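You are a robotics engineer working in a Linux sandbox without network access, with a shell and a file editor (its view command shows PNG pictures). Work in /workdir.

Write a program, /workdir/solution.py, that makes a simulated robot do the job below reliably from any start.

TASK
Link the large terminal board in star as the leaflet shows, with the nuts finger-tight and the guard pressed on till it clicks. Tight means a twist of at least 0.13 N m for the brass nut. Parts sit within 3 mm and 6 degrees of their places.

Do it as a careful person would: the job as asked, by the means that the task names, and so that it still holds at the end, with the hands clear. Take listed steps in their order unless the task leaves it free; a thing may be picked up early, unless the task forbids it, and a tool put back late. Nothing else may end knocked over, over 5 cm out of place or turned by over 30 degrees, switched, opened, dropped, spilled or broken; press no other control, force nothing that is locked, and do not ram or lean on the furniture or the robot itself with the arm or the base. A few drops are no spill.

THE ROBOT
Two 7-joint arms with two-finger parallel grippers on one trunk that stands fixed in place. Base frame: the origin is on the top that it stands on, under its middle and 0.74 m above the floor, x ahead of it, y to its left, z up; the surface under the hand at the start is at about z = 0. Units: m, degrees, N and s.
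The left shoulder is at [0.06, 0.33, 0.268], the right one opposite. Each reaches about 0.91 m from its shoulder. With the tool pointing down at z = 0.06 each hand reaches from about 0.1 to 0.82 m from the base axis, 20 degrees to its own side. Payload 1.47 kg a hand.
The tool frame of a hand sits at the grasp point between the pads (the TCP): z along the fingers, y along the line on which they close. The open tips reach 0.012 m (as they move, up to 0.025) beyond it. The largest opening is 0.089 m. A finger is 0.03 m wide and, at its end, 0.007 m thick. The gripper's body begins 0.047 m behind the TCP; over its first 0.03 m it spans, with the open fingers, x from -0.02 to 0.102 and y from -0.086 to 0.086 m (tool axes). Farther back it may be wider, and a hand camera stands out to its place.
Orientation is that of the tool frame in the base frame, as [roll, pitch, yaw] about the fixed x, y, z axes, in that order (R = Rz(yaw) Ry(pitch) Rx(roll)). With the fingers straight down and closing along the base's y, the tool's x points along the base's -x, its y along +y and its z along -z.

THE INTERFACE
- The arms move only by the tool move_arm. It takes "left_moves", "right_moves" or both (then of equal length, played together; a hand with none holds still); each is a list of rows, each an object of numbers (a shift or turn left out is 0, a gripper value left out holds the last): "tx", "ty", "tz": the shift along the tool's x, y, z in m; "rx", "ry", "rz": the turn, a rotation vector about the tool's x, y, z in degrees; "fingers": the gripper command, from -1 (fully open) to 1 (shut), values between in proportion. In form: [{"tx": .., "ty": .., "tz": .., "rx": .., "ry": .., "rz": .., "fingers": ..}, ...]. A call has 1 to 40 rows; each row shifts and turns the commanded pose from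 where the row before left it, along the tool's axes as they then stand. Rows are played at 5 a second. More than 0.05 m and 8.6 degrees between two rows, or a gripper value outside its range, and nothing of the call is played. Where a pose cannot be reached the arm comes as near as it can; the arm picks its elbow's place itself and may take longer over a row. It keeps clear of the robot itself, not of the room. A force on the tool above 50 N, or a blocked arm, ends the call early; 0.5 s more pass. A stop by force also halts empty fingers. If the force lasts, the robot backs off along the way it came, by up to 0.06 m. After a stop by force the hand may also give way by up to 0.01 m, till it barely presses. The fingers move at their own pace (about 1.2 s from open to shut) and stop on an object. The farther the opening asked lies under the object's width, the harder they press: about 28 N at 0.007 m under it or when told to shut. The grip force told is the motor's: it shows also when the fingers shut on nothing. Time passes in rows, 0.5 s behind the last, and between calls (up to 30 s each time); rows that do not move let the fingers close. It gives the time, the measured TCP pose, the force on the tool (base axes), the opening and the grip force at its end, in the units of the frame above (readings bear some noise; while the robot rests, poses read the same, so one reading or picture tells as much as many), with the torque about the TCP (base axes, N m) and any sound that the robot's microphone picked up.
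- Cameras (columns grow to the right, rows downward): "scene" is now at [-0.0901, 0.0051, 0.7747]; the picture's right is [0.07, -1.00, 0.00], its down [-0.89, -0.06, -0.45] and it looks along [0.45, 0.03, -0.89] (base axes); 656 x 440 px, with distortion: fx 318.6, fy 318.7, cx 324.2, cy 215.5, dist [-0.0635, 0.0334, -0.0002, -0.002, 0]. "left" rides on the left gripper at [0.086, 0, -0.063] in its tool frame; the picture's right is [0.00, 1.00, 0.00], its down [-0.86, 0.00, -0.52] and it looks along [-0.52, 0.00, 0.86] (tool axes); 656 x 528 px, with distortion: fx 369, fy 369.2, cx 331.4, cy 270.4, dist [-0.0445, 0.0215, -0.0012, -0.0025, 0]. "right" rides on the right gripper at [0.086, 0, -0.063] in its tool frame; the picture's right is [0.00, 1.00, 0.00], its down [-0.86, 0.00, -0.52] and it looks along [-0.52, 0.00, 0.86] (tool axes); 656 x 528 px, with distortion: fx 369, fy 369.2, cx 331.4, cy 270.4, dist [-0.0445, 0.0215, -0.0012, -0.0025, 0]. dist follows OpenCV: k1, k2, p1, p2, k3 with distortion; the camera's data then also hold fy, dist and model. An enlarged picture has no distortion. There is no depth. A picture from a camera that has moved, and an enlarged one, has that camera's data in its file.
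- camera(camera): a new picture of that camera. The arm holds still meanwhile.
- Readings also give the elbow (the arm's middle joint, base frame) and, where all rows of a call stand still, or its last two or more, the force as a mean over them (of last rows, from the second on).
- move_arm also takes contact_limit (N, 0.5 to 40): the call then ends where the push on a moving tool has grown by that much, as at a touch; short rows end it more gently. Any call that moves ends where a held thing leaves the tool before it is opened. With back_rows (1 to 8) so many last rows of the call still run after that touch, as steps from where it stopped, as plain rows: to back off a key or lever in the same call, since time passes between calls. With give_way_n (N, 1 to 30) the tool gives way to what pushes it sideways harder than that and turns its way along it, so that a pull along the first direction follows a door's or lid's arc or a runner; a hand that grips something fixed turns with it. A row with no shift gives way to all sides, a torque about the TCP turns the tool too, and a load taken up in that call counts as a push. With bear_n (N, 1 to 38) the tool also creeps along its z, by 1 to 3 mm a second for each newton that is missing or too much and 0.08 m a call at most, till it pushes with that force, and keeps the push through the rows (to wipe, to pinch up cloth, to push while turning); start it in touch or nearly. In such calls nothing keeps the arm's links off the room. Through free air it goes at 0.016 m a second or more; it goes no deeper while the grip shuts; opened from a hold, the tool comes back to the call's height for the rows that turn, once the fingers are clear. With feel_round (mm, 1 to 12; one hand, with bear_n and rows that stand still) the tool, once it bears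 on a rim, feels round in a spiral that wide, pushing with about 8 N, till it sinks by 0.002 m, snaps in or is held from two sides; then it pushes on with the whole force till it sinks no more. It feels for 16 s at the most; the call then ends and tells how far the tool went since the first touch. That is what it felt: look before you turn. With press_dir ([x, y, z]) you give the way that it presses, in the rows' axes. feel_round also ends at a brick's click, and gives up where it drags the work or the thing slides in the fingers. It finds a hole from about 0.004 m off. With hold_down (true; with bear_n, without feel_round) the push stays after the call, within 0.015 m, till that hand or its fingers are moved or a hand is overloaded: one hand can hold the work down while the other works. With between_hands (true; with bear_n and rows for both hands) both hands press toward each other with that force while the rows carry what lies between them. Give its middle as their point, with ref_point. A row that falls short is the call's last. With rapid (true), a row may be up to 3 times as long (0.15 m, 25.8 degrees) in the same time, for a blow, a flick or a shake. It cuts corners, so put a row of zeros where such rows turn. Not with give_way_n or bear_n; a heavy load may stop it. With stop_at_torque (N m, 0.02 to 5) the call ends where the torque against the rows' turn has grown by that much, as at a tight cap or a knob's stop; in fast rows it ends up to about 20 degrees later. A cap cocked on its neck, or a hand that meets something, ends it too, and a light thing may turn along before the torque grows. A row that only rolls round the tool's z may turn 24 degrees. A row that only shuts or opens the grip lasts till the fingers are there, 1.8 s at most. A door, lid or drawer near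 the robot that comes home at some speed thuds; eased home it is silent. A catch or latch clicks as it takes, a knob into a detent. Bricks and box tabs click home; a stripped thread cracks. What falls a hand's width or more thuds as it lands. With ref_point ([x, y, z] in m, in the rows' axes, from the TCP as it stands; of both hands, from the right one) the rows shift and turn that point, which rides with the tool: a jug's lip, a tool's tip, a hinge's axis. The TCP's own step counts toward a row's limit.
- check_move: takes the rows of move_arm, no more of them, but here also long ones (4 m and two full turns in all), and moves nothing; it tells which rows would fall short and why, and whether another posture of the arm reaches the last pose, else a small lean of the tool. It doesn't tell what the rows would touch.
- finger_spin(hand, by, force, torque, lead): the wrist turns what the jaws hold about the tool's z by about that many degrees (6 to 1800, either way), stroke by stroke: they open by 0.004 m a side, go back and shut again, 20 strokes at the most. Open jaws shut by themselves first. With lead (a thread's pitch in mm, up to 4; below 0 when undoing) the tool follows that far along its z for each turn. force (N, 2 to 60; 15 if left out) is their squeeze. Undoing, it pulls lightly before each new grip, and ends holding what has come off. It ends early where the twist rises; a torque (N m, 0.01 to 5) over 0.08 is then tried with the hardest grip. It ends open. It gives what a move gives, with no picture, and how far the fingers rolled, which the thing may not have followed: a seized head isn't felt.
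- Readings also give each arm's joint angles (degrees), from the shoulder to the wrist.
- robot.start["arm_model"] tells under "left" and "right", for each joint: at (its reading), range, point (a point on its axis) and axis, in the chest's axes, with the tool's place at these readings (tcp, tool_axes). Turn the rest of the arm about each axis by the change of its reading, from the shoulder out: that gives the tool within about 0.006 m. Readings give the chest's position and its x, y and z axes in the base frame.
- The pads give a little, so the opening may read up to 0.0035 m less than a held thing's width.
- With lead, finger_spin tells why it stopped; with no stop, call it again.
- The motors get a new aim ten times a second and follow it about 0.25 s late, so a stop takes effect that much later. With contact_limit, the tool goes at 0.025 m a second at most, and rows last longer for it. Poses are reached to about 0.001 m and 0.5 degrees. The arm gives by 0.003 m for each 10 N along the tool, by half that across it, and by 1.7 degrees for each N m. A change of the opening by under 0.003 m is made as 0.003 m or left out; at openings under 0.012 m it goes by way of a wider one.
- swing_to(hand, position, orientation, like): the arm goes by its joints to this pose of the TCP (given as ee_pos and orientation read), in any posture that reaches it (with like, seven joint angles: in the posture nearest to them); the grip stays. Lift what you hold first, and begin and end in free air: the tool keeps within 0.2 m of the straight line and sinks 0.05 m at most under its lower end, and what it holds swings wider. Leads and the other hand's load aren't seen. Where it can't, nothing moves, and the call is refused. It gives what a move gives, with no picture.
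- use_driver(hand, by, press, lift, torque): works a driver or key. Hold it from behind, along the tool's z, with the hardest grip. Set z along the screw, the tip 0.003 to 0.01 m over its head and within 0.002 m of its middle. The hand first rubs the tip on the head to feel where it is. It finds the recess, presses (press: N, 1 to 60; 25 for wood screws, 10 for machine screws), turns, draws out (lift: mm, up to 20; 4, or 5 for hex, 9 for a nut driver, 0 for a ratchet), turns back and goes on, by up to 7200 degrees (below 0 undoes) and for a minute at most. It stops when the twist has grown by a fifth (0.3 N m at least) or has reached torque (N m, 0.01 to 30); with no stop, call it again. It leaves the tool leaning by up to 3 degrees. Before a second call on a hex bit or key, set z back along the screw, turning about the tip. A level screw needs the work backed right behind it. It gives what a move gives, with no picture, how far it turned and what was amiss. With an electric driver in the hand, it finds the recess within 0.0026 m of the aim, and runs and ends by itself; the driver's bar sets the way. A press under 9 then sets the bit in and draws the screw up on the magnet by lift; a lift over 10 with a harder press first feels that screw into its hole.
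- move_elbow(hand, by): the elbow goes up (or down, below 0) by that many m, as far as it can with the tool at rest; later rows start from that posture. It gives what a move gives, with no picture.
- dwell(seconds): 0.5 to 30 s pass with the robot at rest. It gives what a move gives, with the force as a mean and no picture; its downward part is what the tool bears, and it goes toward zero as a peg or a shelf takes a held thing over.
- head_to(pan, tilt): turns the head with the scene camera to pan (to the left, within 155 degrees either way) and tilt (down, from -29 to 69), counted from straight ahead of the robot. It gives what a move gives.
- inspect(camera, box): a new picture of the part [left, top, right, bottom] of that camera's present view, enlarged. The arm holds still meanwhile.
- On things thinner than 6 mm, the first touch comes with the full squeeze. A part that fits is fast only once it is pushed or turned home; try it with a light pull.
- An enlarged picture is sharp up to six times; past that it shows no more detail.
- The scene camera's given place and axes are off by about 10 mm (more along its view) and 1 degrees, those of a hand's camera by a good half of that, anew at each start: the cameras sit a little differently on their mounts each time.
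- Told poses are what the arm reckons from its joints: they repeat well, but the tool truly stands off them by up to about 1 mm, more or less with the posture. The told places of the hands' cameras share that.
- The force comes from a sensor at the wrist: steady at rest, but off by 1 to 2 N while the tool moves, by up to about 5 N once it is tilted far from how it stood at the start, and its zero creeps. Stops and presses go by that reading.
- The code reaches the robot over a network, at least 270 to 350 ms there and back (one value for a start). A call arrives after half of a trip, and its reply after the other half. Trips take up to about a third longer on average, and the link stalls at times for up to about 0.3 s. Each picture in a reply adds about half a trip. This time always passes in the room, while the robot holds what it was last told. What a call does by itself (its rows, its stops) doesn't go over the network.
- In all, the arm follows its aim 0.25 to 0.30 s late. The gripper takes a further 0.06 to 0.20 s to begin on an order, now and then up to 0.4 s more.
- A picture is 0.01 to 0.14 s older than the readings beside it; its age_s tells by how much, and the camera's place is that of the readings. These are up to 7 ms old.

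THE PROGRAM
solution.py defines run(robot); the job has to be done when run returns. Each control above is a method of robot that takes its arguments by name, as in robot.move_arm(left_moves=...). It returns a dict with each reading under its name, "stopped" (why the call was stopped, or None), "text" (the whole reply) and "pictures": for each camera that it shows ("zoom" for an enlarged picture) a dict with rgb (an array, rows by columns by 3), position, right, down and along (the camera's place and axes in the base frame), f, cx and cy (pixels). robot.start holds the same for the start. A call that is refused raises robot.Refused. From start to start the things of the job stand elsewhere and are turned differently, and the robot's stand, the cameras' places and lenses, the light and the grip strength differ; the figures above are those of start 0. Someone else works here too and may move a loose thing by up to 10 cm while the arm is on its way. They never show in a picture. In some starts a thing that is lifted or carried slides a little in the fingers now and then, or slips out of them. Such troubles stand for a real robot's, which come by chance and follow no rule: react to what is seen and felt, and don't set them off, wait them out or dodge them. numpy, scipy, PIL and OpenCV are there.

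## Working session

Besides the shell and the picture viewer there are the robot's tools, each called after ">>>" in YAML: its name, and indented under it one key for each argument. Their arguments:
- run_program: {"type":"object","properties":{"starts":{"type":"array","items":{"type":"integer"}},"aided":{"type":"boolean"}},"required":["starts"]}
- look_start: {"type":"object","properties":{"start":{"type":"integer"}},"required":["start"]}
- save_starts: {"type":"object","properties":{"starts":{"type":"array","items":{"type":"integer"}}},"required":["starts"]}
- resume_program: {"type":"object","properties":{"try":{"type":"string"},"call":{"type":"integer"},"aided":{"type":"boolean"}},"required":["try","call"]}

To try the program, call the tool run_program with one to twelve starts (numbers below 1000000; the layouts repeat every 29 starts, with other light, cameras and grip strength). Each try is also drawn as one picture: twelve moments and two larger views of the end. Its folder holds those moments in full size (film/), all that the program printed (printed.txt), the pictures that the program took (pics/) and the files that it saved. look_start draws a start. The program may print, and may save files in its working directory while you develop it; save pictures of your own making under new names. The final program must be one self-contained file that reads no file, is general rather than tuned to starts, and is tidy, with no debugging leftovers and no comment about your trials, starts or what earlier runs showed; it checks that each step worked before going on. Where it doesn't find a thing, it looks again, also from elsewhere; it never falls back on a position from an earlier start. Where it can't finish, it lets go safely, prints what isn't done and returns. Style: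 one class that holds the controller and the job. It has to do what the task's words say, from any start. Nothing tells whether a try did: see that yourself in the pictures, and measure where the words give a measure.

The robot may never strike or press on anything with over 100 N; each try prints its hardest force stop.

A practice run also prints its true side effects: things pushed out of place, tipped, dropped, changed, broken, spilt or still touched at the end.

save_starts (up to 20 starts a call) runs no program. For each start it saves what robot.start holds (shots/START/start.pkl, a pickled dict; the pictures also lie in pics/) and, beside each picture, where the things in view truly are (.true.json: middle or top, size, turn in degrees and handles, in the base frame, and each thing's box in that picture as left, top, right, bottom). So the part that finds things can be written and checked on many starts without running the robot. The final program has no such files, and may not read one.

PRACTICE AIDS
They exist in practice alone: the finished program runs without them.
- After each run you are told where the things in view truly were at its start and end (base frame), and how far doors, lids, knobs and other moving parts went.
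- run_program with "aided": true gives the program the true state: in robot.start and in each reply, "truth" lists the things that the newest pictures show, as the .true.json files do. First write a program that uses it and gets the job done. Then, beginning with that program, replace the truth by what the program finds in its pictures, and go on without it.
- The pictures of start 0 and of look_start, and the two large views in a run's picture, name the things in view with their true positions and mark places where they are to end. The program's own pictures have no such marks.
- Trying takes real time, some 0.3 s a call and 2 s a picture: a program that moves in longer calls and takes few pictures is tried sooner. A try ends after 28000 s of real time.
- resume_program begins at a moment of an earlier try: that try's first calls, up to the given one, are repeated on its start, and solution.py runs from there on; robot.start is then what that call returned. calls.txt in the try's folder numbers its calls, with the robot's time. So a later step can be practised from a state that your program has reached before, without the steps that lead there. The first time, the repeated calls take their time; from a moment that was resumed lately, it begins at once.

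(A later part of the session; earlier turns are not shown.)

```bash
cd /workdir && cat mk.sh && wc -l src/* && cat src/00_head.py src/01_const.py src/main.py
```

```text
#!/bin/bash
cd /workdir
if [ "$1" = final ]; then python3 build.py solution.py 00_head 01_const main; else python3 build.py solution.py 00_head 01_const main 90_dev "$@"; fi
python3 -m py_compile solution.py && wc -l solution.py
    31 src/00_head.py
    87 src/01_const.py
    62 src/10_geom.py
   169 src/20_motion.py
   361 src/30_vision.py
    72 src/35_fallen.py
   213 src/40_bench.py
   299 src/50_take.py
   226 src/60_fit.py
    77 src/90_dev.py
     5 src/91_quick.py
    27 src/92_drop.py
     7 src/93_resume.py
     2 src/94_par.py
     8 src/95_undo.py
    73 src/exp_collect.py
    35 src/exp_drop.py
    45 src/exp_reach.py
    20 src/main.py
  1819 total
"""Links the large terminal board in star: link, three nuts, two barriers, guard.

Lengths are in mm, angles in degrees, poses are 4 x 4 matrices in the base frame.
Hand frame: at the TCP, y along the jaws' travel, z up the fingers, the camera on the -x side.
Part frame: at the part's middle, x along it, y across the faces that are gripped, z up.
Board frame: on the bench under the block's middle, x toward the row W2 U2 V2, z up.
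"""
import functools
import itertools
import re

import cv2
import numpy as np
from scipy.optimize import least_squares
from scipy.spatial import ConvexHull
from scipy.spatial.transform import Rotation

SIDES = {"left": 1, "right": -1}
TOOL_TO_HAND = np.diag([-1.0, 1.0, -1.0, 1.0])
FULL_GAP = 88.8
TIP_REACH = ([0, 10, 22, 31, 40, 55, 70, FULL_GAP], [24.3, 25.1, 25.2, 24.8, 24.3, 22.0, 18.6, 12.2])
TIP = 25.0
TRAVEL_HEIGHT, HIGH = 150, 340
LEANS = (0, 15, -15, 28, -28, 41, -41, 52, -52)
FITTING_TILT, RIGHTING_TILT = 35, 42  # of a part in the hand: up to which it is fitted, or stood upright first
CAMERA_POLE = [(-45, 45, -45, 45, 0, 100), (-70, 72, -28, 28, 90, 125)]

# An arm comes and goes tucked in. Postures at the side: the hand's distance from the shoulder, and the joint angles.
SIDEWAYS = 76
TUCKED = (280, [-SIDEWAYS, -38, 0, 128, 0, 90, 0])
PARKED = (410, [80, 10, -155, 110, 3, 85, -5])

# The board: where its studs and slots are, what is solid, and the marks that the cameras fix it by.
STUD_ROW, STUD_PITCH, SLOT_X, BLOCK_TOP = 22.5, 45.0, -25.0, 36.3
STUD_NUTS = [(x - 9, x + 9, y - 9, y + 9, BLOCK_TOP, top)  # the nuts that the studs already bear
             for y in (-STUD_PITCH, 0, STUD_PITCH) for x, top in ((STUD_ROW, 44), (-STUD_ROW, 52))]
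STUDS = STUD_NUTS + [(x - 5, x + 5, y - 5, y + 5, BLOCK_TOP, 61)
                     for y in (-STUD_PITCH, 0, STUD_PITCH) for x in (STUD_ROW, -STUD_ROW)]
BOARD_SOLIDS = [(-94, 94, -125, 125, 0, 10),  # plate
                (-79, 79, -98, 98, 0, 16), (-53, 53, -70, 70, 0, BLOCK_TOP),  # floor of the box, block
                *[(x - 2, x + 2, -98, 98, 0, 38) for x in (77.5, -77.5)],  # walls
                *[(-79, 79, y - 2, y + 2, 0, 38) for y in (96, -96)],
                *[(x - 8, x + 8, y - 8, y + 8, 0, 38) for x in (72, -72) for y in (90, -90)],  # corner posts
                *[(-97, -79, y - 12, y + 12, 0, 36) for y in (41, -41)],  # glands
                *[(-12, 12, y - 15, y + 15, 0, 52) for y in (109, -109)],  # clamps
                *[(x - 7, x + 7, y - 7, y + 7, 0, 17) for x in (82, -82) for y in (112, -112)],  # bolts
                *[(-47, -3, y - 5, y + 5, 0, 49) for y in (STUD_PITCH / 2, -STUD_PITCH / 2)],  # slots
                *STUDS]
BACK_WALL = [(440, 900, -900, 900, 0, 900), (320, 900, -900, 900, 330, 900)]
LABELS = {"W2": (46.1, 45), "U2": (46.1, 0), "V2": (46.1, -45), "U1": (-47, 45), "V1": (-47, 0), "W1": (-47, -45)}
LETTER_WIDTH = {"W": 9.44, "U": 7.22, "V": 6.67}
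STROKES = {"W": [[(-4, -3.3), (-2.05, 3), (0, -3.1), (2.05, 3), (4, -3.3)]],
           "U": [[(-2.3, -3.2), (-2.3, 1), (-1.6, 2.5), (0, 2.9), (1.6, 2.5), (2.3, 1), (2.3, -3.2)]],
           "V": [[(-2.5, -3.3), (0, 3), (2.5, -3.3)]],
           "1": [[(-1.6, -2), (0.25, -3.1), (0.25, 2.7)], [(-1.6, 2.75), (2, 2.75)]],
           "2": [[(-1.8, -1.8), (-1.4, -2.7), (0, -3.1), (1.3, -2.7), (1.7, -1.55), (1.1, -0.35), (-1.4, 1.7),
                  (-1.9, 2.7), (2, 2.7)]]}
LID_HOLES = [(x, y, 38.2) for x in (72, -72) for y in (90.1, -90.1)]
MARK_PIXEL = 0.25

# The leaflet: its sheet in a frame at the middle of its foot, and its dark drawings (y, z, half sizes, darkness).
LEAFLET_LEAN = 29.0
LEAFLET_SHEET = (0, 3, -210, 210, 0, 302)
LEAFLET_INK = [(-129, 68, 67, 53, 1.0), (22, 74, 55, 30, 1.0), (150, 202, 38, 22, 1.0), (-153, 181, 48, 40, 0.6),
               (50, 188, 38, 22, 0.4), (-54, 187, 38, 22, 0.4), (150, 53, 38, 22, 0.4), (25, 283, 170, 10, 0.5)]

# The loose parts. hue: direction of the colour; period: turn after which it looks the same; waits: heights of its
# middle; release: how far above its place it is let go, and entry: how far above that it meets the board; push: force
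# to get it in; stand: the fixture that it waits in, and sunk: how deep; rests: its axes that may point up when it is
# laid down, each with a cost.
EITHER_FACE = [((0, 0, 1), 0), ((0, 0, -1), 0)]
PARTS = {
    "guard": dict(size=(121, 31, 31), hue=47, period=180, waits=(15.5,), release=0, entry=25, push=4,
                  rests=[((0, 0, 1), 0), ((0, 1, 0), 70), ((0, -1, 0), 70)]),
    "link": dict(size=(112, 22, 3), hue=78, period=180, waits=(17.5, 1.5), release=5, entry=12, push=4,
                 rests=EITHER_FACE,
                 stand=[(-61, 61, -30, 30, -17.5, -11.5), (19, 25, -26, 26, -17.5, -2),
                        (-25, -19, -26, 26, -17.5, -2)]),
    "barrier": dict(size=(40, 4, 48), hue=165, period=180, waits=(30,), release=0, entry=13, push=11,
                    rests=[((0, 0, 1), 0), ((0, 1, 0), 8), ((0, -1, 0), 8)],
                    stand=[(-26, 26, -8, 8, -30, -12), (-32, 32, -24, 24, -30, -24)], sunk=13),
    "nut": dict(size=(19.6, 17, 10), hue=78, period=60, waits=(5,), release=9, entry=5, push=4, rests=EITHER_FACE),
}

# Ways to grip a part. turn: yaw and roll that bring y across the gripped faces; size: of what is gripped, so turned;
# tip: height of the fingertips over its middle; shifts: places along it; fits: the part can be fitted from this grip,
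# while from the others it is only moved or turned over; spare and aside: further opening, and shift across, for a
# leaning part that the jaws right.
ALONG_LINK = (0, 22, -22, 34, -34, 46, -46, 55, -55)
GRIPS = {
    "guard": [dict(turn=(0, 0), size=(121, 31, 31), tip=-2, shifts=(0, 42, -42), cost=0, fits=True),
              dict(turn=(0, 0), size=(121, 31, 31), tip=7.5, shifts=(0, 35, -35), cost=70, fits=False),
              dict(turn=(0, 90), size=(121, 31, 31), tip=7.5, shifts=(0, 35, -35), cost=70, fits=False)],
    "link": [dict(turn=(0, 0), size=(112, 22, 3), tip=-8.5, shifts=(0,), cost=0, fits=True),
             dict(turn=(0, 0), size=(112, 22, 3), tip=-3, shifts=ALONG_LINK, cost=70, fits=False),
             dict(turn=(0, 90), size=(112, 3, 22), tip=4, shifts=ALONG_LINK, cost=70, fits=False),
             *[dict(turn=(0, 45 * way), size=(112, 3, 18), tip=tip, shifts=ALONG_LINK, cost=110 + 3 * tip, fits=False,
                    spare=spare, aside=aside * way)
               for way in (1, -1) for tip, spare, aside in ((-2, 15, 0), (2, 2, -4))]],
    "barrier": [dict(turn=(0, 0), size=(40, 4, 48), tip=8, shifts=(0, 8, -8), cost=0, fits=True),
                dict(turn=(90, 0), size=(4, 40, 48), tip=-3, shifts=(0, 6, -6), cost=30, fits=True),
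                dict(turn=(0, 0), size=(40, 4, 48), tip=12, shifts=(0, 12, -12), cost=90, fits=False),
                dict(turn=(90, 0), size=(4, 40, 48), tip=-3, shifts=(0, 12, -12, 24, -24), cost=90, fits=False),
                dict(turn=(0, 90), size=(40, 48, 4), tip=-3, shifts=(0, 12, -12, 24, -24), cost=90, fits=False)],
    "nut": [dict(turn=(0, 0), size=(9.8, 17, 10), tip=-3, shifts=(0, 8, -8), cost=0, fits=True),
            dict(turn=(0, 0), size=(9.8, 17, 10), tip=-3, shifts=(0, 13, -13), cost=70, fits=False),
            dict(turn=(30, 0), size=(5, 19.6, 8), tip=-6, shifts=(0, 9, -9, 12, -12), cost=75, fits=False)],
}
CRAMPED = 150  # cost from which a grasp counts as hemmed in
DRAG_STEPS = (4, 10, 20, 32, 45, 62, 80, 100, 120)  # stations on the way along which such a part is drawn clear

# The leaflet's steps: the part, and its place in the board frame (x, y, z, yaw).
STEPS = [("link", (STUD_ROW, 0, 45.5, 90)),
         *[("nut", (STUD_ROW, y, 52, 0)) for y in (STUD_PITCH, 0, -STUD_PITCH)],
         *[("barrier", (SLOT_X, y, 60, 0)) for y in (STUD_PITCH / 2, -STUD_PITCH / 2)],
         ("guard", (STUD_ROW, 0, 51.5, 90))]
THREAD_PITCH, TIGHT = 1.5, 0.2  # mm a turn, N m
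NUT_TIP = -1.5  # height of the fingertips over the middle of a nut that they turn


class StarLinker:
    """The controller and the job."""

    def __init__(self, robot):
        self.robot, self.reading, self.clicked = robot, robot.start, False
        self.shoulder = {side: 1000 * np.array(robot.start["arm_model"][side]["point"][0][:2]) for side in SIDES}
        self.mount_error = {camera: np.eye(4) for camera in ("scene", *SIDES)}
        self.marks, self.shapes = self.make_marks(), self.make_shapes()
        self.side, self.board = None, None
        self.furniture, self.stands, self.loose, self.fitted = [], [], [], []
        self.astray, self.failures, self.held = {}, [], None
        self.random = np.random.default_rng(0)

#INCLUDE 10_geom 20_motion 30_vision 35_fallen 40_bench 50_take 60_fit


def run(robot):
    StarLinker(robot).run()
```

```bash
cd /workdir && cat src/10_geom.py src/20_motion.py
```

```text
    # ------------------------------------------------------------------ geometry

    @staticmethod
    def pose(x=0.0, y=0.0, z=0.0, yaw=0.0, pitch=0.0, roll=0.0):
        out = np.eye(4)
        out[:3, :3] = Rotation.from_euler("ZYX", [yaw, pitch, roll], degrees=True).as_matrix()
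        out[:3, 3] = x, y, z
        return out

    @staticmethod
    def coords(pose):
        """The inverse of pose(): x, y, z, yaw, pitch, roll."""
        return np.r_[pose[:3, 3], Rotation.from_matrix(pose[:3, :3]).as_euler("ZYX", degrees=True)]

    @staticmethod
    def apply(pose, points):
        return np.asarray(points, float) @ pose[:3, :3].T + pose[:3, 3]

    @staticmethod
    def wrap(angle, period=360):
        return (angle + period / 2) % period - period / 2

    def raised(self, pose, by):
        return self.pose(z=by) @ pose

    @staticmethod
    def tilt(pose):
        return np.degrees(np.arccos(np.clip(pose[2, 2], -1, 1)))

    @staticmethod
    def box_points(bounds, spacing=np.inf):
        """Points on the surface of a box (x0, x1, y0, y1, z0, z1); by default its corners."""
        bounds = np.reshape(bounds, (3, 2))
        axes = [np.linspace(a, b, 2 + int(abs(b - a) / spacing)) for a, b in bounds]
        points = np.array(list(itertools.product(*axes)))
        return points[(points[:, :, None] == bounds).any(axis=(1, 2))]

    def box_distance(self, points, frame, bounds):
        """Signed distance of points from a box that is given in a frame."""
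        local = self.apply(np.linalg.inv(frame), points)
        out = np.maximum(np.array(bounds[0::2]) - local, local - np.array(bounds[1::2]))
        return np.linalg.norm(np.maximum(out, 0), axis=-1) + np.minimum(out.max(axis=-1), 0)

    def distance(self, points, solids):
        """Signed distance of points from the nearest of some boxes, each given with its frame."""
        return np.min([self.box_distance(points, *solid) for solid in solids], axis=0, initial=np.inf)

    @staticmethod
    def finger_boxes(gap):
        """Pad, backing and knuckle of both fingers in the hand frame."""
        tip = -np.interp(gap, *TIP_REACH)
        pieces = [(15, 0, 7, 0, 42), (9, 7, 13, 8, 44), (16, 0, 20, 41, 58), (9, 15, 35, 50, 70), (9, 15, 52, 62, 95)]
        return [(-half, half, *sorted((s * (gap / 2 + y0), s * min(gap / 2 + y1, 86))), tip + z0, tip + z1)
                for half, y0, y1, z0, z1 in pieces for s in (1, -1)]

    @functools.lru_cache(maxsize=None)
    def hand_points(self, gap):
        """Points on the fingers, and points on the gripper's body, camera and wrist."""
        body = [(-104, 22, -52, 52, 47, 77), (-104, 40, -55, 55, 77, 125), (-50, 50, -55, 55, 125, 290)]
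        return (np.vstack([self.box_points(b, 9) for b in self.finger_boxes(gap)]),
                np.vstack([self.box_points(b, 22) for b in body]))

    # -------------------------------------------------------------------- motion

    def call(self, control, **arguments):
        """Runs a control of the robot and keeps its readings."""
        self.reading = getattr(self.robot, control)(**arguments)
        self.clicked |= bool(re.search(r"heard: .*(snap|click)", self.reading["text"]))
        return self.reading["stopped"]

    def hand(self, side):
        roll, pitch, yaw = self.reading[side + "_orientation"]
        return self.pose(*1000 * np.array(self.reading[side + "_ee_pos"]), yaw, pitch, roll) @ TOOL_TO_HAND

    def gap(self, side):
        return 1000 * self.reading[side + "_grip_width"]

    def force(self, side):
        return np.array(self.reading[side + "_wrist_force"])

    def polar(self, side, pose):
        """Distance and bearing of a pose from a shoulder."""
        x, y = pose[:2, 3] - self.shoulder[side]
        return np.hypot(x, y), np.degrees(np.arctan2(y, x))

    def twist(self, side, pose):
        """The wrist's roll at a hand pose, 0 with the camera facing away from the shoulder."""
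        return self.wrap(self.coords(pose)[3] - self.polar(side, pose)[1] - 180)

    def path(self, side, stops, step=35.0, turn=8.0):
        """Hand poses from the present one through the stops, never turning past the wrist's end."""
        knots = []
        for stop in [self.hand(side), *stops]:
            twist = self.twist(side, stop)
            if not knots:
                joint = SIDES[side] * self.reading[side + "_joint angles"][6]
                twist = joint + self.wrap(twist - joint)
            knot = self.coords(stop)
            knot[3] = twist + self.polar(side, stop)[1] + 180
            if knots and abs(self.wrap(knot[3] - knots[-1][3])) < 12:
                knot[3] = knots[-1][3] + self.wrap(knot[3] - knots[-1][3])
            knots.append(knot)
        poses = [self.pose(*knots[0])]
        for a, b in zip(knots, knots[1:]):
            yaw, pitch, roll = np.abs(b - a)[3:]
            count = int(np.ceil(max(np.linalg.norm((b - a)[:3]) / step, np.hypot(yaw + roll, pitch) / turn, 1e-6)))
            poses += [self.pose(*(a + (b - a) * (i + 1) / count)) for i in range(count)]
        return poses

    @staticmethod
    def rows(poses):
        """The rows of move_arm that lead along hand poses."""
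        out = []
        for a, b in zip(poses, poses[1:]):
            step = TOOL_TO_HAND @ np.linalg.inv(a) @ b @ TOOL_TO_HAND
            values = [*step[:3, 3] / 1000, *Rotation.from_matrix(step[:3, :3]).as_rotvec(degrees=True)]
            out.append(dict(zip(("tx", "ty", "tz", "rx", "ry", "rz"), map(float, values))))
        return out

    @staticmethod
    def jaws(gap):
        """A row that drives the jaws to an opening."""
        return {"fingers": float(np.clip(1 - 2 * gap / FULL_GAP, -1, 1))}

    def play(self, side, rows, **options):
        """Plays rows; returns why they were stopped, or None."""
        for first in range(0, len(rows), 40):
            stopped = self.call("move_arm", **{side + "_moves": rows[first:first + 40]}, **options)
            if stopped:
                return stopped
        return None

    def move(self, side, *stops, gap=None, step=35.0, **options):
        rows = self.rows(self.path(side, stops, step))
        if gap is not None:
            rows[0].update(self.jaws(gap))
        return self.play(side, rows, **options)

    def set_gap(self, side, gap):
        self.play(side, [self.jaws(gap)])
        return self.gap(side)

    def reachable(self, side, stops):
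        rows = self.rows(self.path(side, stops, step=400.0, turn=90.0))
        return "every row is in reach" in self.robot.check_move(**{side + "_moves": rows})["text"]

    def around(self, side, distance, bearing, z, twist=0.0):
        """An upright hand pose, given from the shoulder."""
        x, y = self.shoulder[side] + distance * np.array([np.cos(np.radians(bearing)), np.sin(np.radians(bearing))])
        return self.pose(x, y, z, bearing + 180 + twist)

    def routes(self, side, goal, height):
        """Ways from the present hand pose to another: straight over, round the shoulder, and both higher up."""
        for level, round_about in itertools.product((height, HIGH), (False, True)):
            up, over = (self.raised(p, max(0, level - p[2, 3])) for p in (self.hand(side), goal))
            a, b = (np.array([*self.polar(side, p), p[2, 3], self.twist(side, p)]) for p in (up, over))
            knots = [a + share * (b - a) for share in (0.25, 0.5, 0.75) if round_about]
            yield [up, *[self.around(side, max(knot[0], 260), *knot[1:]) for knot in knots], over, goal]

    def clearance(self, poses, gap, solids):
        """How near the fingers come to solids at hand poses, and how near the rest comes to them or the bench."""
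        fingers, body = [np.vstack([self.apply(pose, part) for pose in poses]) for part in self.hand_points(gap)]
        return self.distance(fingers, solids).min(), min(self.distance(body, solids).min(), body[:, 2].min())

    def route(self, side, goal, height=TRAVEL_HEIGHT, onward=()):
        """Stops that lead to a pose through free air, with further poses in reach from there; None if there are none.
        A hand never goes round to the far side of the camera's pole."""
        if goal[0, 3] < 80 and SIDES[side] * goal[1, 3] < 0:
            return None
        for stops in self.routes(side, goal, height):
            level = min(stop[2, 3] for stop in stops[:-1])
            poses = [pose for pose in self.path(side, stops[:-1], 60, 25) if pose[2, 3] > level - 1]
            first, way, last = (min(self.clearance(part, FULL_GAP, self.solids()))
                                for part in (poses[:1], poses, poses[-1:]))
            if last > 15 and way > np.clip(first - 8, 0, 15) and self.reachable(side, [*stops, *onward]):
                return stops
        return None

    def lower(self, side, goal, contact, limit, up=(0, 0, 1)):
        """Goes straight down to a pose, aiming anew above the height where it may meet something; tells of a touch."""
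        def above(height):
            return self.pose(*np.multiply(up, height)) @ goal

        here = (self.hand(side) - goal)[:3, 3] @ up
        return bool(self.move(side, above(here), above(min(here, contact + 6)), contact_limit=8)
                    or self.move(side, above(min(here, contact + 2)), goal, step=4, contact_limit=limit))

    def rise(self, side, height=TRAVEL_HEIGHT):
        hand = self.hand(side)
        return self.move(side, self.raised(hand, height - hand[2, 3])) if hand[2, 3] < height - 1 else None

    def swing(self, side, posture):
        """Changes the posture of an arm that is out at its side; straight, if the joints find no way."""
        distance, joints = posture
        goal = self.around(side, distance, SIDEWAYS * SIDES[side], 360)
        yaw, pitch, roll = self.coords(goal @ TOOL_TO_HAND)[3:]
        try:
            self.call("swing_to", hand=side, position=list(goal[:3, 3] / 1000), orientation=[roll, pitch, yaw],
                      like=joints)
        except self.robot.Refused:
            self.move(side, goal)

    def sweep(self, side, bearing):
        """Tucks an arm in, high over the bench, and turns it about its shoulder. A cramped arm is first stretched."""
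        for _ in range(3):
            self.rise(side)
            start = self.polar(side, self.hand(side))[1], np.clip(self.twist(side, self.hand(side)), -150, 150)
            knots = np.linspace(start, (bearing * SIDES[side], 0), 7)
            stops = [self.around(side, TUCKED[0], heading, 360, twist) for heading, twist in knots]
            self.move(side, *stops)
            if np.linalg.norm((self.hand(side) - stops[-1])[:3, 3]) < 30:
                return
            outward = self.hand(side)[:2, 3] - self.shoulder[side]
            shift = 50 * outward / np.linalg.norm(outward) + (40, 0)
            self.move(side, self.pose(*shift, 10) @ self.hand(side), contact_limit=10)
        raise RuntimeError(f"the {side} arm is held up")

    def park(self, side):
        """Takes an arm out of the other arm's way and out of the scene camera's view."""
        self.sweep(side, SIDEWAYS)
        self.swing(side, PARKED)

    def use(self, side):
        """Leaves the bench to one arm, or with None to neither."""
        if side != self.side:
            if self.side:
                self.park(self.side)
            self.side = side
            if side:
                self.swing(side, TUCKED)
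                self.sweep(side, -25)
```

```bash
cd /workdir && cat src/30_vision.py src/35_fallen.py
```

```text
    # -------------------------------------------------------------------- vision

    def look(self, camera, box=None):
        """A view: an undistorted picture with its lens and the told pose of its camera."""
        if box is None:
            picture = self.robot.camera(camera=camera)["pictures"][camera]
        else:
            picture = self.robot.inspect(camera=camera, box=box)["pictures"]["zoom"]
        lens = np.array([[picture["f"], 0, picture["cx"]],
                         [0, picture.get("fy", picture["f"]), picture["cy"]],
                         [0, 0, 1]])
        rgb = np.ascontiguousarray(picture["rgb"], np.uint8)
        if "dist" in picture:
            rgb = cv2.undistort(rgb, lens, np.array(picture["dist"], float))
        return dict(camera=camera, rgb=rgb.astype(np.float32), lens=lens, told=self.told_eye(picture))

    @staticmethod
    def told_eye(picture):
        eye, axes = np.eye(4), np.array([picture["right"], picture["down"], picture["along"]]).T
        eye[:3, :3] = Rotation.from_matrix(axes).as_matrix()
        eye[:3, 3] = 1000 * np.array(picture["position"])
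        return eye

    def eye(self, view):
        return view["told"] @ self.mount_error[view["camera"]]

    def project(self, view, points):
        seen = self.apply(np.linalg.inv(self.eye(view)), points) @ view["lens"].T
        return seen[..., :2] / np.maximum(seen[..., 2:], 1e-3)

    def on_level(self, view, pixel, z):
        """The point at a height that a pixel looks at."""
        eye = self.eye(view)
        ray = eye[:3, :3] @ np.linalg.solve(view["lens"], [*pixel, 1.0])
        return eye[:3, 3] + ray * (z - eye[2, 3]) / ray[2]

    def scale(self, view, point):
        """Pixels per mm at a point."""
        return view["lens"][0, 0] / max(self.apply(np.linalg.inv(self.eye(view)), point)[2], 1.0)

    def enlarge(self, view, point, radius):
        """An enlarged view of the surroundings of a point; the view itself if that gains little."""
        height, width = view["rgb"].shape[:2]
        half = np.array([width / height, 1]) * max(radius * self.scale(view, point), height / 12)
        if half[1] > height / 2.8:
            return view
        middle = np.clip(self.project(view, point), half, [width, height] - half)
        return self.look(view["camera"], [int(round(v)) for v in (*middle - half, *middle + half)])

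    @staticmethod
    def sample(image, pixels):
        pixels = np.asarray(pixels, np.float32)
        return cv2.remap(image, pixels[..., 0], pixels[..., 1], cv2.INTER_LINEAR, borderMode=cv2.BORDER_REPLICATE)

    def flatten(self, view, frame, half_x, half_y, pixel):
        """The plane z = 0 of a frame as a picture with x up and y to the left, its points, and which are in view."""
        xs, ys = (np.arange(round(half / pixel), -round(half / pixel) - 1, -1) * pixel for half in (half_x, half_y))
        points = self.apply(frame, np.stack(np.broadcast_arrays(xs[:, None], ys[None], 0.0), axis=-1))
        pixels = self.project(view, points)
        return self.sample(view["rgb"], pixels), points, self.in_picture(view, pixels)

    @staticmethod
    def in_picture(view, pixels):
        return ((pixels > 2) & (pixels < np.array(view["rgb"].shape[1::-1]) - 3)).all(axis=-1)

    @staticmethod
    def chroma(rgb):
        """Redness and yellowness, which shadows change little."""
        red, green, blue = np.moveaxis(rgb, -1, 0)
        return np.stack([red - green, (red + green) / 2 - blue], axis=-1) / (red + green + blue + 30)[..., None]

    @staticmethod
    def tint(chroma, hue):
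        """How strongly colours point along a hue."""
        along = chroma @ np.array([np.cos(np.radians(hue)), np.sin(np.radians(hue))], np.float32)
        across = chroma @ np.array([-np.sin(np.radians(hue)), np.cos(np.radians(hue))], np.float32)
        return np.clip(along - 1.5 * np.abs(across), 0, 0.16)

    def hidden_by(self, view, solids):
        """A mask of the pixels that boxes, each given with its frame, cover."""
        mask = np.zeros(view["rgb"].shape[:2], np.uint8)
        for frame, bounds in solids:
            points = self.apply(frame, self.box_points(bounds, 40))
            points = points[self.apply(np.linalg.inv(self.eye(view)), points)[:, 2] > 20]
            if len(points) > 2:
                cv2.fillConvexPoly(mask, cv2.convexHull(self.project(view, points).astype(np.int32)), 1)
        return mask

    # -------------------------------------------------------- board and leaflet

    def find_board(self, view):
        """The board's rough pose, by the blue box around its brown block; None if it is not in view."""
        pixel = 4.0
        rgb, points, seen = self.flatten(view, self.pose(400, 0, 36), 420, 600, pixel)
        chroma = self.chroma(rgb)
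        chroma -= np.median(chroma[seen], axis=0)
        colour = np.clip(chroma.sum(axis=-1), -0.2, 0.1) * seen
        x, y = np.meshgrid(*[np.arange(36, -37, -1) * pixel] * 2, indexing="ij")
        best = (0.5, None)
        for yaw in range(-90, 90, 3):
            local = self.apply(self.pose(yaw=-yaw), np.stack([x, y, 0 * x], axis=-1))
            block, box = ((np.abs(local[..., :2]) < half).all(axis=-1) for half in ((53, 70), (79, 97)))
            fit = cv2.matchTemplate(colour, (1.6 * block - box).astype(np.float32), cv2.TM_CCOEFF_NORMED)
            _, score, _, (column, row) = cv2.minMaxLoc(fit)
            if score > best[0]:
                best = (score, self.pose(*points[row + 36, column + 36, :2], yaw=yaw))
        return best[1]

    def find_leaflet(self, view):
        """The frame of the leaflet's sheet, by the pattern of its drawings; None if it is not in view."""
        pixel = 5.0
        z, y = np.meshgrid(np.arange(300, -1, -pixel), np.arange(205, -206, -pixel), indexing="ij")
        ink = sum(dark * ((abs(y - y0) < wide) & (abs(z - z0) < high)) for y0, z0, wide, high, dark in LEAFLET_INK)
        grey = np.log(cv2.GaussianBlur(view["rgb"].sum(axis=-1), (0, 0), 1) + 30)
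        strip = np.stack(np.broadcast_arrays(0.0, np.arange(650, -651, -pixel), z[:, :1]), axis=-1)
        best = (0.45, None)
        for ahead, yaw in itertools.product(range(60, 460, 8), range(-36, 37, 3)):
            frame = self.pose(*self.board[:2, 3], yaw=yaw) @ self.pose(ahead, pitch=LEAFLET_LEAN)
            shown = self.sample(grey, self.project(view, self.apply(frame, strip)))
            fit = cv2.matchTemplate(shown, -ink.astype(np.float32), cv2.TM_CCOEFF_NORMED)
            _, score, _, (column, _) = cv2.minMaxLoc(fit)
            if score > best[0]:
                best = (score, frame @ self.pose(y=650 - 205 - column * pixel))
        return best[1]

    def make_marks(self):
        """The board's labels and lid screw holes: place in the board frame, picture from above, colour weights."""
        marks, fine = [], 20
        for text, (x, y) in LABELS.items():
            canvas = np.zeros((int(9.25 * fine), int(18.25 * fine)), np.uint8)
            for character, shift in zip(text, (-2.9, LETTER_WIDTH[text[0]] / 2 - 0.1)):
                lines = [np.int32((np.array(line) + (9.125 + shift, 4.625)) * fine) for line in STROKES[character]]
                cv2.polylines(canvas, lines, False, 255, int(1.25 * fine))
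            marks.append(((x, y, BLOCK_TOP), canvas, (0, 0.5, 0.5)))
        for hole in LID_HOLES:
            canvas = np.full((int(10.25 * fine),) * 2, 255, np.uint8)
            marks.append((hole, cv2.circle(canvas, (len(canvas) // 2,) * 2, int(2.7 * fine), 0, -1), (0, 0.3, 0.7)))
        shrink = 1 / (fine * MARK_PIXEL)
        return [(np.array(place, float), cv2.GaussianBlur(cv2.resize(canvas, None, None, shrink, shrink, cv2.INTER_AREA)
                                                          .astype(np.float32), (0, 0), 1), np.float32(weights))
                for place, canvas, weights in marks]

    def sight_marks(self, view, board, reach):
        """The marks that a view shows within a reach of their places: board points and pixels."""
        maps = []
        for place, template, weights in self.marks:
            half = reach + (np.array(template.shape) // 2) * MARK_PIXEL
            rgb, _, seen = self.flatten(view, board @ self.pose(*place), *half, MARK_PIXEL)
            fit = cv2.matchTemplate(rgb @ weights, template, cv2.TM_CCOEFF_NORMED)
            whole = cv2.matchTemplate(np.float32(~seen), np.ones_like(template), cv2.TM_CCORR) < 0.1 * template.size
            maps.append(np.maximum(fit, 0) * whole)
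        slack = np.ones((int(2 * min(reach, 5) / MARK_PIXEL) + 1,) * 2, np.uint8)
        votes = cv2.blur(sum(cv2.dilate(fit, slack) ** 4 for fit in maps), (9, 9))
        near = cv2.dilate(np.uint8(votes == votes.max()), slack) if reach > 5 else 1
        places, pixels = [], []
        for (place, _, _), fit in zip(self.marks, maps):
            _, score, _, (column, row) = cv2.minMaxLoc(fit * near)
            if score > 0.72 and 0 < row < len(fit) - 1 and 0 < column < len(fit) - 1:
                peak = [row + self.vertex(*fit[row - 1:row + 2, column]),
                        column + self.vertex(*fit[row, column - 1:column + 2])]
                shift = (len(fit) // 2 - np.array(peak)) * MARK_PIXEL
                places.append(place)
                pixels.append(self.project(view, self.apply(board, place + [*shift, 0])))
        return np.reshape(places, (-1, 3)), np.reshape(pixels, (-1, 2))

    @staticmethod
    def vertex(before, peak, after):
        """Where between its neighbours the top of a sampled peak lies."""
        return np.clip((after - before) / np.maximum(2 * (2 * peak - before - after), 1e-6), -0.5, 0.5)

    def adjust(self, sightings, board_spread, mount_spread=(1e-3,) * 6):
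        """Fits the board's pose and the camera's seat on its hand to sighted marks; gives the miss in pixels."""
        if not any(len(places) for _, places, _ in sightings):
            return np.inf
        camera, board = sightings[0][0]["camera"], self.board
        spread = np.r_[board_spread, mount_spread]
        mount = self.mount_error[camera]

        def misses(change):
            self.board = board @ self.pose(*change[:4])
            self.mount_error[camera] = mount @ self.pose(*change[4:])
            return np.concatenate([(self.project(view, self.apply(self.board, places)) - pixels).ravel()
                                   for view, places, pixels in sightings])

        result = least_squares(lambda u: np.r_[misses(u * spread), 0.5 * u], np.zeros(10), loss="soft_l1", f_scale=0.7)
        return np.median(np.abs(misses(result.x * spread)))

    # ----------------------------------------------------------------- the parts

    def make_shapes(self):
        """For each kind of part its wire model."""
        def ring(radius, z, x=0.0, count=24):
            angles = np.linspace(0, 2 * np.pi, count + 1)
            return np.c_[x + radius * np.cos(angles), radius * np.sin(angles), np.full(count + 1, z)]

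        guard = self.box_points((-60.3, 60.3, -15.5, 15.5, -15.5, 15.5))
        barrier = np.vstack([self.box_points((-20, 20, -2, 2, -24, 19)), self.box_points((-15, 15, -2, 2, -24, 24))])
        return {
            "link": self.wire_model([ring(11, z, x) for z in (-1.5, 1.5) for x in (-45, 45)],
                                    [ring(5.35, z, x, 16) for z in (-1.5, 1.5) for x in (-45, 0, 45)]),
            "nut": self.wire_model([ring(8.4, -5), ring(8.4, 5), ring(9.8, -4, count=6), ring(9.8, 4, count=6)],
                                   [ring(radius, z) for z in (-5, 5) for radius in (8.4, 6.35)]),
            "barrier": self.wire_model([barrier], barrier[[[1, 3], [9, 11], [13, 15], [5, 7]]]),
            "guard": self.wire_model([guard], [guard[[1, 3, 7, 5, 1]]]),
        }

    @staticmethod
    def wire_model(corners, lines):
        """Points on the edges of a convex body and on lines on its top or bottom, each with a second point a little
        farther along its edge and with the normals of the faces on its two sides (for a line, one and none)."""
        hull = ConvexHull(np.vstack(corners))
        faces = hull.equations[:, :3]
        edges = [(*hull.points[np.delete(hull.simplices[i], k)], faces[i], faces[j])
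                 for i, row in enumerate(hull.neighbors) for k, j in enumerate(row)
                 if i < j and faces[i] @ faces[j] < 0.9999]
        edges += [(a, b, (0, 0, np.sign(a[2])), (0, 0, 0)) for line in lines for a, b in zip(line, line[1:])]
        dots = []
        for a, b, *normals in edges:
            length = np.linalg.norm(b - a)
            count = max(1, round(np.sqrt(length) * 1.6))
            dots += [(a + (b - a) * share, a + (b - a) * (share + 0.1 / length), *normals)
                     for share in (np.arange(count) + 0.5) / count]
        return np.array(dots)

    @staticmethod
    def showing(wires, eye):
        """Which points of a wire model lie on its outline or on a line that faces an eye, given in the part's frame."""
        facing = np.einsum("pfk,...k->...pf", wires[:, 2:], eye) > np.einsum("pfk,pk->pf", wires[:, 2:], wires[:, 0])
        return facing[..., 0] != facing[..., 1]

    def edge_pixels(self, view, pairs):
        """Where pairs of points on edges lie in the picture, and the edges' normals there."""
        pixels, onward = np.moveaxis(self.project(view, pairs), -2, 0)
        along = onward - pixels
        return pixels, along[..., ::-1] * (1, -1) / np.linalg.norm(along, axis=-1, keepdims=True)

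    def edge_pairs(self, view, kind, pose, resting):
        """The pairs of points of a part's wire model that a view should show."""
        wires = self.shapes[kind]
        shown = self.showing(wires, (np.linalg.inv(pose) @ self.eye(view))[:3, 3])
        if resting and "sunk" in PARTS[kind] and pose[2, 2] > 0.9:
            shown &= wires[:, 0, 2] > PARTS[kind]["sunk"] - PARTS[kind]["size"][2] / 2
        return wires[shown, :2]

    def features(self, rgb):
        light = np.log(rgb.sum(axis=-1, keepdims=True) + 60)
        return cv2.GaussianBlur(np.dstack([7 * self.chroma(rgb), light]), (0, 0), 0.8)

    def contrast(self, features, pixels, normals):
        step = self.sample(features, pixels + normals) - self.sample(features, pixels - normals)
        return np.linalg.norm(step, axis=-1)

    def scan(self, view, kind, pose, resting, axes, step):
        """The few best poses out of a grid round a pose; axes gives the values for x, y, z, yaw, pitch and roll."""
        grid = np.array(list(itertools.product(*axes)), float)
        pairs = self.edge_pairs(view, kind, pose, resting)
        normals = np.float32(self.edge_pixels(view, self.apply(pose, pairs))[1])
        shrink = min(1.0, 1.6 / (step * self.scale(view, pose[:3, 3])))
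        features = self.features(cv2.resize(view["rgb"], None, None, shrink, shrink, cv2.INTER_AREA))
        turns = Rotation.from_euler("ZYX", grid[:, 3:], degrees=True).as_matrix()
        pixels = self.project(view, self.apply(pose, pairs[:, 0] @ turns.transpose(0, 2, 1) + grid[:, None, :3]))
        pixels = (pixels + 0.5) * shrink - 0.5
        contrast = self.contrast(features, pixels, normals)
        score, best = (contrast / (contrast + 0.25)).mean(axis=1), []
        for _ in range(3):
            best.append(pose @ self.pose(*grid[score.argmax()]))
            score[np.linalg.norm(pixels - pixels[score.argmax()], axis=-1).mean(axis=1) < 1.5] = -1
        return best

    def seek_edges(self, view, kind, pose, resting, reach):
        """Seeks a part's edges near where a pose puts them. Gives how clearly each shows, and a function that tells
        for any pose how far each is missed, in half reaches."""
        if "features" not in view:
            view["features"] = self.features(view["rgb"])
        pairs = self.edge_pairs(view, kind, pose, resting)
        pixels, normals = self.edge_pixels(view, self.apply(pose, pairs))
        width = max(reach * self.scale(view, pose[:3, 3]), 0.9)
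        offsets = np.arange(-np.ceil(2 * width) - 1, np.ceil(2 * width) + 1.5)
        line = pixels[:, None] + normals[:, None] * offsets[:, None]
        contrast = self.contrast(view["features"], line, normals[:, None]) * self.in_picture(view, line)
        middle = contrast[:, 1:-1]
        peaks = (middle >= contrast[:, :-2]) & (middle >= contrast[:, 2:])
        merit = peaks * middle / (middle + 0.25) * np.exp(-0.5 * (offsets[1:-1] / width) ** 2)
        index, rows = merit.argmax(axis=1) + 1, np.arange(len(pairs))
        found = offsets[index] + self.vertex(*(contrast[rows, index + i] for i in (-1, 0, 1)))
        weight = np.clip(contrast[rows, index] / 0.08 - 0.5, 0, 1) * peaks.any(axis=1)

        def misses(other):
            shift = self.project(view, self.apply(other, pairs[:, 0])) - pixels
            return weight * ((shift * normals).sum(axis=1) - found) * 2 / width

        return weight, misses

    def refine(self, views, kind, pose, resting, spread, reach):
        """Draws a part's pose onto the edges in views. Gives the share of its edges that show there, and the pose."""
        spread, unknown, moved = np.array(spread, float), np.zeros(6), pose
        for width in np.geomspace(reach, 0.25, 4):
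            weights, measures = zip(*[self.seek_edges(view, kind, moved, resting, width) for view in views])

            def misses(u):
                trial = pose @ self.pose(*u * spread)
                return np.concatenate([measure(trial) for measure in measures])

            def tempered(u):
                miss = misses(u)
                return np.r_[np.sign(miss) * np.sqrt(np.log1p(miss ** 2)), 0.7 * u]

            unknown = least_squares(tempered, unknown, max_nfev=8).x
            moved = pose @ self.pose(*unknown * spread)
        return float(np.mean(np.concatenate(weights) * np.exp(-0.25 * misses(unknown) ** 2))), moved

    def spot(self, view, kind, solids):
        """Points on the bench, outside of given solids, that have a part's colour; the likeliest first."""
        part, pixel = PARTS[kind], 2.0
        frame = self.pose(self.board[0, 3] + 30, self.board[1, 3], part["waits"][0])
        rgb, points, seen = self.flatten(view, frame, 400, 630, pixel)
        chroma = self.chroma(rgb)
        ground = cv2.medianBlur(np.uint8(np.clip(np.dstack([chroma, chroma[..., 0]]) * 400 + 128, 0, 255)), 61)
        hidden = self.sample(self.hidden_by(view, solids), self.project(view, points))
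        free = seen & (points[..., 0] > -30) & (hidden == 0)
        tint = self.tint(chroma - (ground[..., :2] - np.float32(127.5)) / 400, part["hue"]) * free
        strength = cv2.GaussianBlur(tint, (0, 0), max(part["size"]) / 4.5 / pixel)
        peaks = np.argwhere((strength == cv2.dilate(strength, np.ones((9, 9), np.uint8))) & (strength > 0.012))
        return [points[row, column] for row, column in sorted(peaks, key=lambda p: -strength[tuple(p)])]

    def settle(self, view, kind, rough):
        """Fits an upright part to a view's edges near a rough pose. Gives the share that shows, and its pose."""
        length = max(PARTS[kind]["size"])
        step = 0.4 + length / 110
        shifts, turns = np.arange(-4, 5) * step, np.arange(-5, 6) * min(6, 115 * step / length)
        along = np.arange(-10, 11) * step if length > 100 else shifts
        starts = self.scan(view, kind, rough, True, (along, shifts, [0], turns, [0], [0]), step)
        fits = [self.refine([view], kind, start, True, (5, 5, 0, 10, 0, 0), step) for start in starts]
        return max(fits, key=lambda fit: fit[0])

    def match(self, view, kind, point):
        """How well an upright part's colour and edges fit the view near a point (0 to 1), and its pose."""
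        part = PARTS[kind]
        length, scale = max(part["size"]), self.scale(view, point)
        shrink = min(1.0, 70 / (length * scale))
        chroma = self.chroma(cv2.resize(view["rgb"], None, None, shrink, shrink, cv2.INTER_AREA))
        tint = np.pad(self.tint(chroma - np.median(chroma, axis=(0, 1)), part["hue"]), 1)
        half, reach = int(0.8 * length * scale * shrink), int((0.3 * length + 4) * scale * shrink)
        fits = []
        for z in part["waits"]:
            pixel, tried = self.project(view, point), []
            for _ in range(2):
                centre, tried = self.on_level(view, pixel, z), []
                window = cv2.getRectSubPix(tint, (2 * (half + reach) + 1,) * 2, tuple((pixel + 0.5) * shrink + 0.5))
                for yaw in range(0, part["period"], 5):
                    corners = self.apply(self.pose(*centre, yaw), self.shapes[kind][:, 0])
                    corners[:, 2] = np.maximum(corners[:, 2], corners[:, 2].min() + part.get("sunk", 0))
                    outline = cv2.convexHull(np.int32(((self.project(view, corners) - pixel) * shrink + half) * 16))
                    shape = cv2.fillConvexPoly(np.zeros((2 * half + 1,) * 2, np.float32), outline, 1, cv2.LINE_8, 4)
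                    _, score, _, place = cv2.minMaxLoc(cv2.matchTemplate(window, shape, cv2.TM_CCOEFF_NORMED))
                    tried.append((score, yaw, pixel + (np.array(place) - reach) / shrink))
                score, yaw, pixel = max(tried, key=lambda entry: entry[0])
            share, pose = self.settle(view, kind, self.pose(*self.on_level(view, pixel, z), yaw))
            fits.append((share * min(1.0, max(score, 0) / 0.65) ** 2, pose))
        return max(fits, key=lambda fit: fit[0])


    def mistaken(self, kind, places):
        """Whether places for a lost part's middle lie at another part of its kind, be that waiting or on the board."""
        twins = [(pose, self.bounds(kind)) for other, pose in self.parts() if other == kind]
        twins += [(self.board, box) for box in STUD_NUTS if kind == "nut"]
        return self.distance(places, twins) < PARTS[kind]["size"][1] / 3

    def guess_poses(self, views, kind, point, solids):
        """Likely poses of a part that lies anyhow near a point: random guesses, improved by ever smaller steps."""
        random, size = self.random, max(PARTS[kind]["size"])
        wires = random.permutation(self.shapes[kind])[:160]
        tints = [self.tint(chroma - np.median(chroma, axis=(0, 1)), PARTS[kind]["hue"]) / 0.16
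                 * np.float32(1 - 0.7 * self.hidden_by(view, [(self.board, box) for box in STUDS]))
                 for view in views for chroma in [self.chroma(view["rgb"])]]
        places = np.c_[point[:2] + random.uniform(-100, 100, (32000, 2)), random.uniform(2, 68, 32000)]
        votes = np.sort([self.sample(cv2.GaussianBlur(tint, (0, 0), 4), self.project(view, places[None]))[0]
                         for view, tint in zip(views, tints)], axis=0)
        votes = (votes[-1] * votes[-2] * (votes[-3] + 0.05) + 1e-12) * (self.distance(places, solids) > 0)
        places = random.choice(places, 600, p=votes / votes.sum())

        def colour(turns, places):
            inside = 0.7 * wires[:50, 0] @ turns.transpose(0, 2, 1) + places[:, None]
            return sum(self.sample(tint, self.project(view, inside)).mean(axis=1) for view, tint in zip(views, tints))

        def merit(turns, places, layers):
            total = 0.5 * colour(turns, places) - 2.0 * self.mistaken(kind, places)
            pairs = np.einsum("nij,pkj->npki", turns, wires[:, :2], optimize=True) + places[:, None, None]
            for view, (features, width) in zip(views, layers):
                shown = self.showing(wires, np.einsum("nji,nj->ni", turns, self.eye(view)[:3, 3] - places))
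                pixels, normals = self.edge_pixels(view, pairs)
                contrast = self.contrast(features, pixels, normals * width)
                total += (shown * contrast / (contrast + 0.4)).sum(axis=1) / shown.sum(axis=1)
            return total - 0.2 * np.maximum(0, -pairs[..., 2].min(axis=(1, 2)) - 1)

        turns = np.array([Rotation.from_quat(random.normal(size=(len(places), 4))).as_matrix() for _ in range(60)])
        turns = turns[np.argmax([colour(choice, places) for choice in turns], axis=0), np.arange(len(places))]
        radii = np.hypot(*np.array(PARTS[kind]["size"])[[[1, 0, 0], [2, 2, 1]]]) / 2  # about each of the part's axes
        for blur, kept in ((1.2 + size / 70, 260), (1.4, 44), (0.7, 9)):
            widths = [blur * self.scale(view, point) for view in views]
            layers = [(cv2.GaussianBlur(self.features(view["rgb"]), (0, 0), 0.6 * width), width)
                      for view, width in zip(views, widths)]
            score = merit(turns, places, layers)
            for step in np.geomspace(2.5 * blur, 0.5 * blur, 40):
                spin = Rotation.from_rotvec(random.normal(size=places.shape) * step / radii).as_matrix()
                trial = turns @ spin, places + random.normal(size=places.shape) * step * 0.6
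                new = merit(*trial, layers)
                turns[new > score], places[new > score] = trial[0][new > score], trial[1][new > score]
                score = np.maximum(score, new)
            best = np.argsort(-score)[:kept]
            turns, places = turns[best], places[best]
        return [np.r_[np.c_[turn, place], [(0, 0, 0, 1)]] for turn, place in zip(turns, places)]

    def agreement(self, views, kind, pose):
        """The mean share of a part's edges that views show, each view being allowed its own small error."""
        return np.mean([self.refine([view], kind, pose, False, (0.7, 0.7, 0.7, 1, 1, 1), 0.6)[0] for view in views])

    def turn_guard(self, views, pose):
        """The guard's pose, rolled so that its open face is the bottom. Across it the shade lightens in a step."""
        along, across = np.meshgrid(np.arange(-45, 46, 3), np.arange(-12, 12.1, 1.5))
        face = np.stack([along, across, np.full(along.shape, -15.5)], axis=-1)

        def openness(turned):
            steps, weights = [0.08 * turned[2, 2]], [0.01]
            for view in views:
                eye = (np.linalg.inv(turned) @ self.eye(view))[:3, 3]
                pixels = self.project(view, self.apply(turned, face))
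                light = np.median(self.sample(view["features"][..., 2], pixels), axis=1)
                steps.append(((light[:-2] - light[2:]) * np.sign(eye[1])).max())
                weights.append(max(0, -(eye[2] + 15.5) / np.linalg.norm(eye) - 0.15))
            return np.average(steps, weights=weights)

        return max((pose @ self.pose(roll=roll) for roll in range(0, 360, 90)), key=openness)
```

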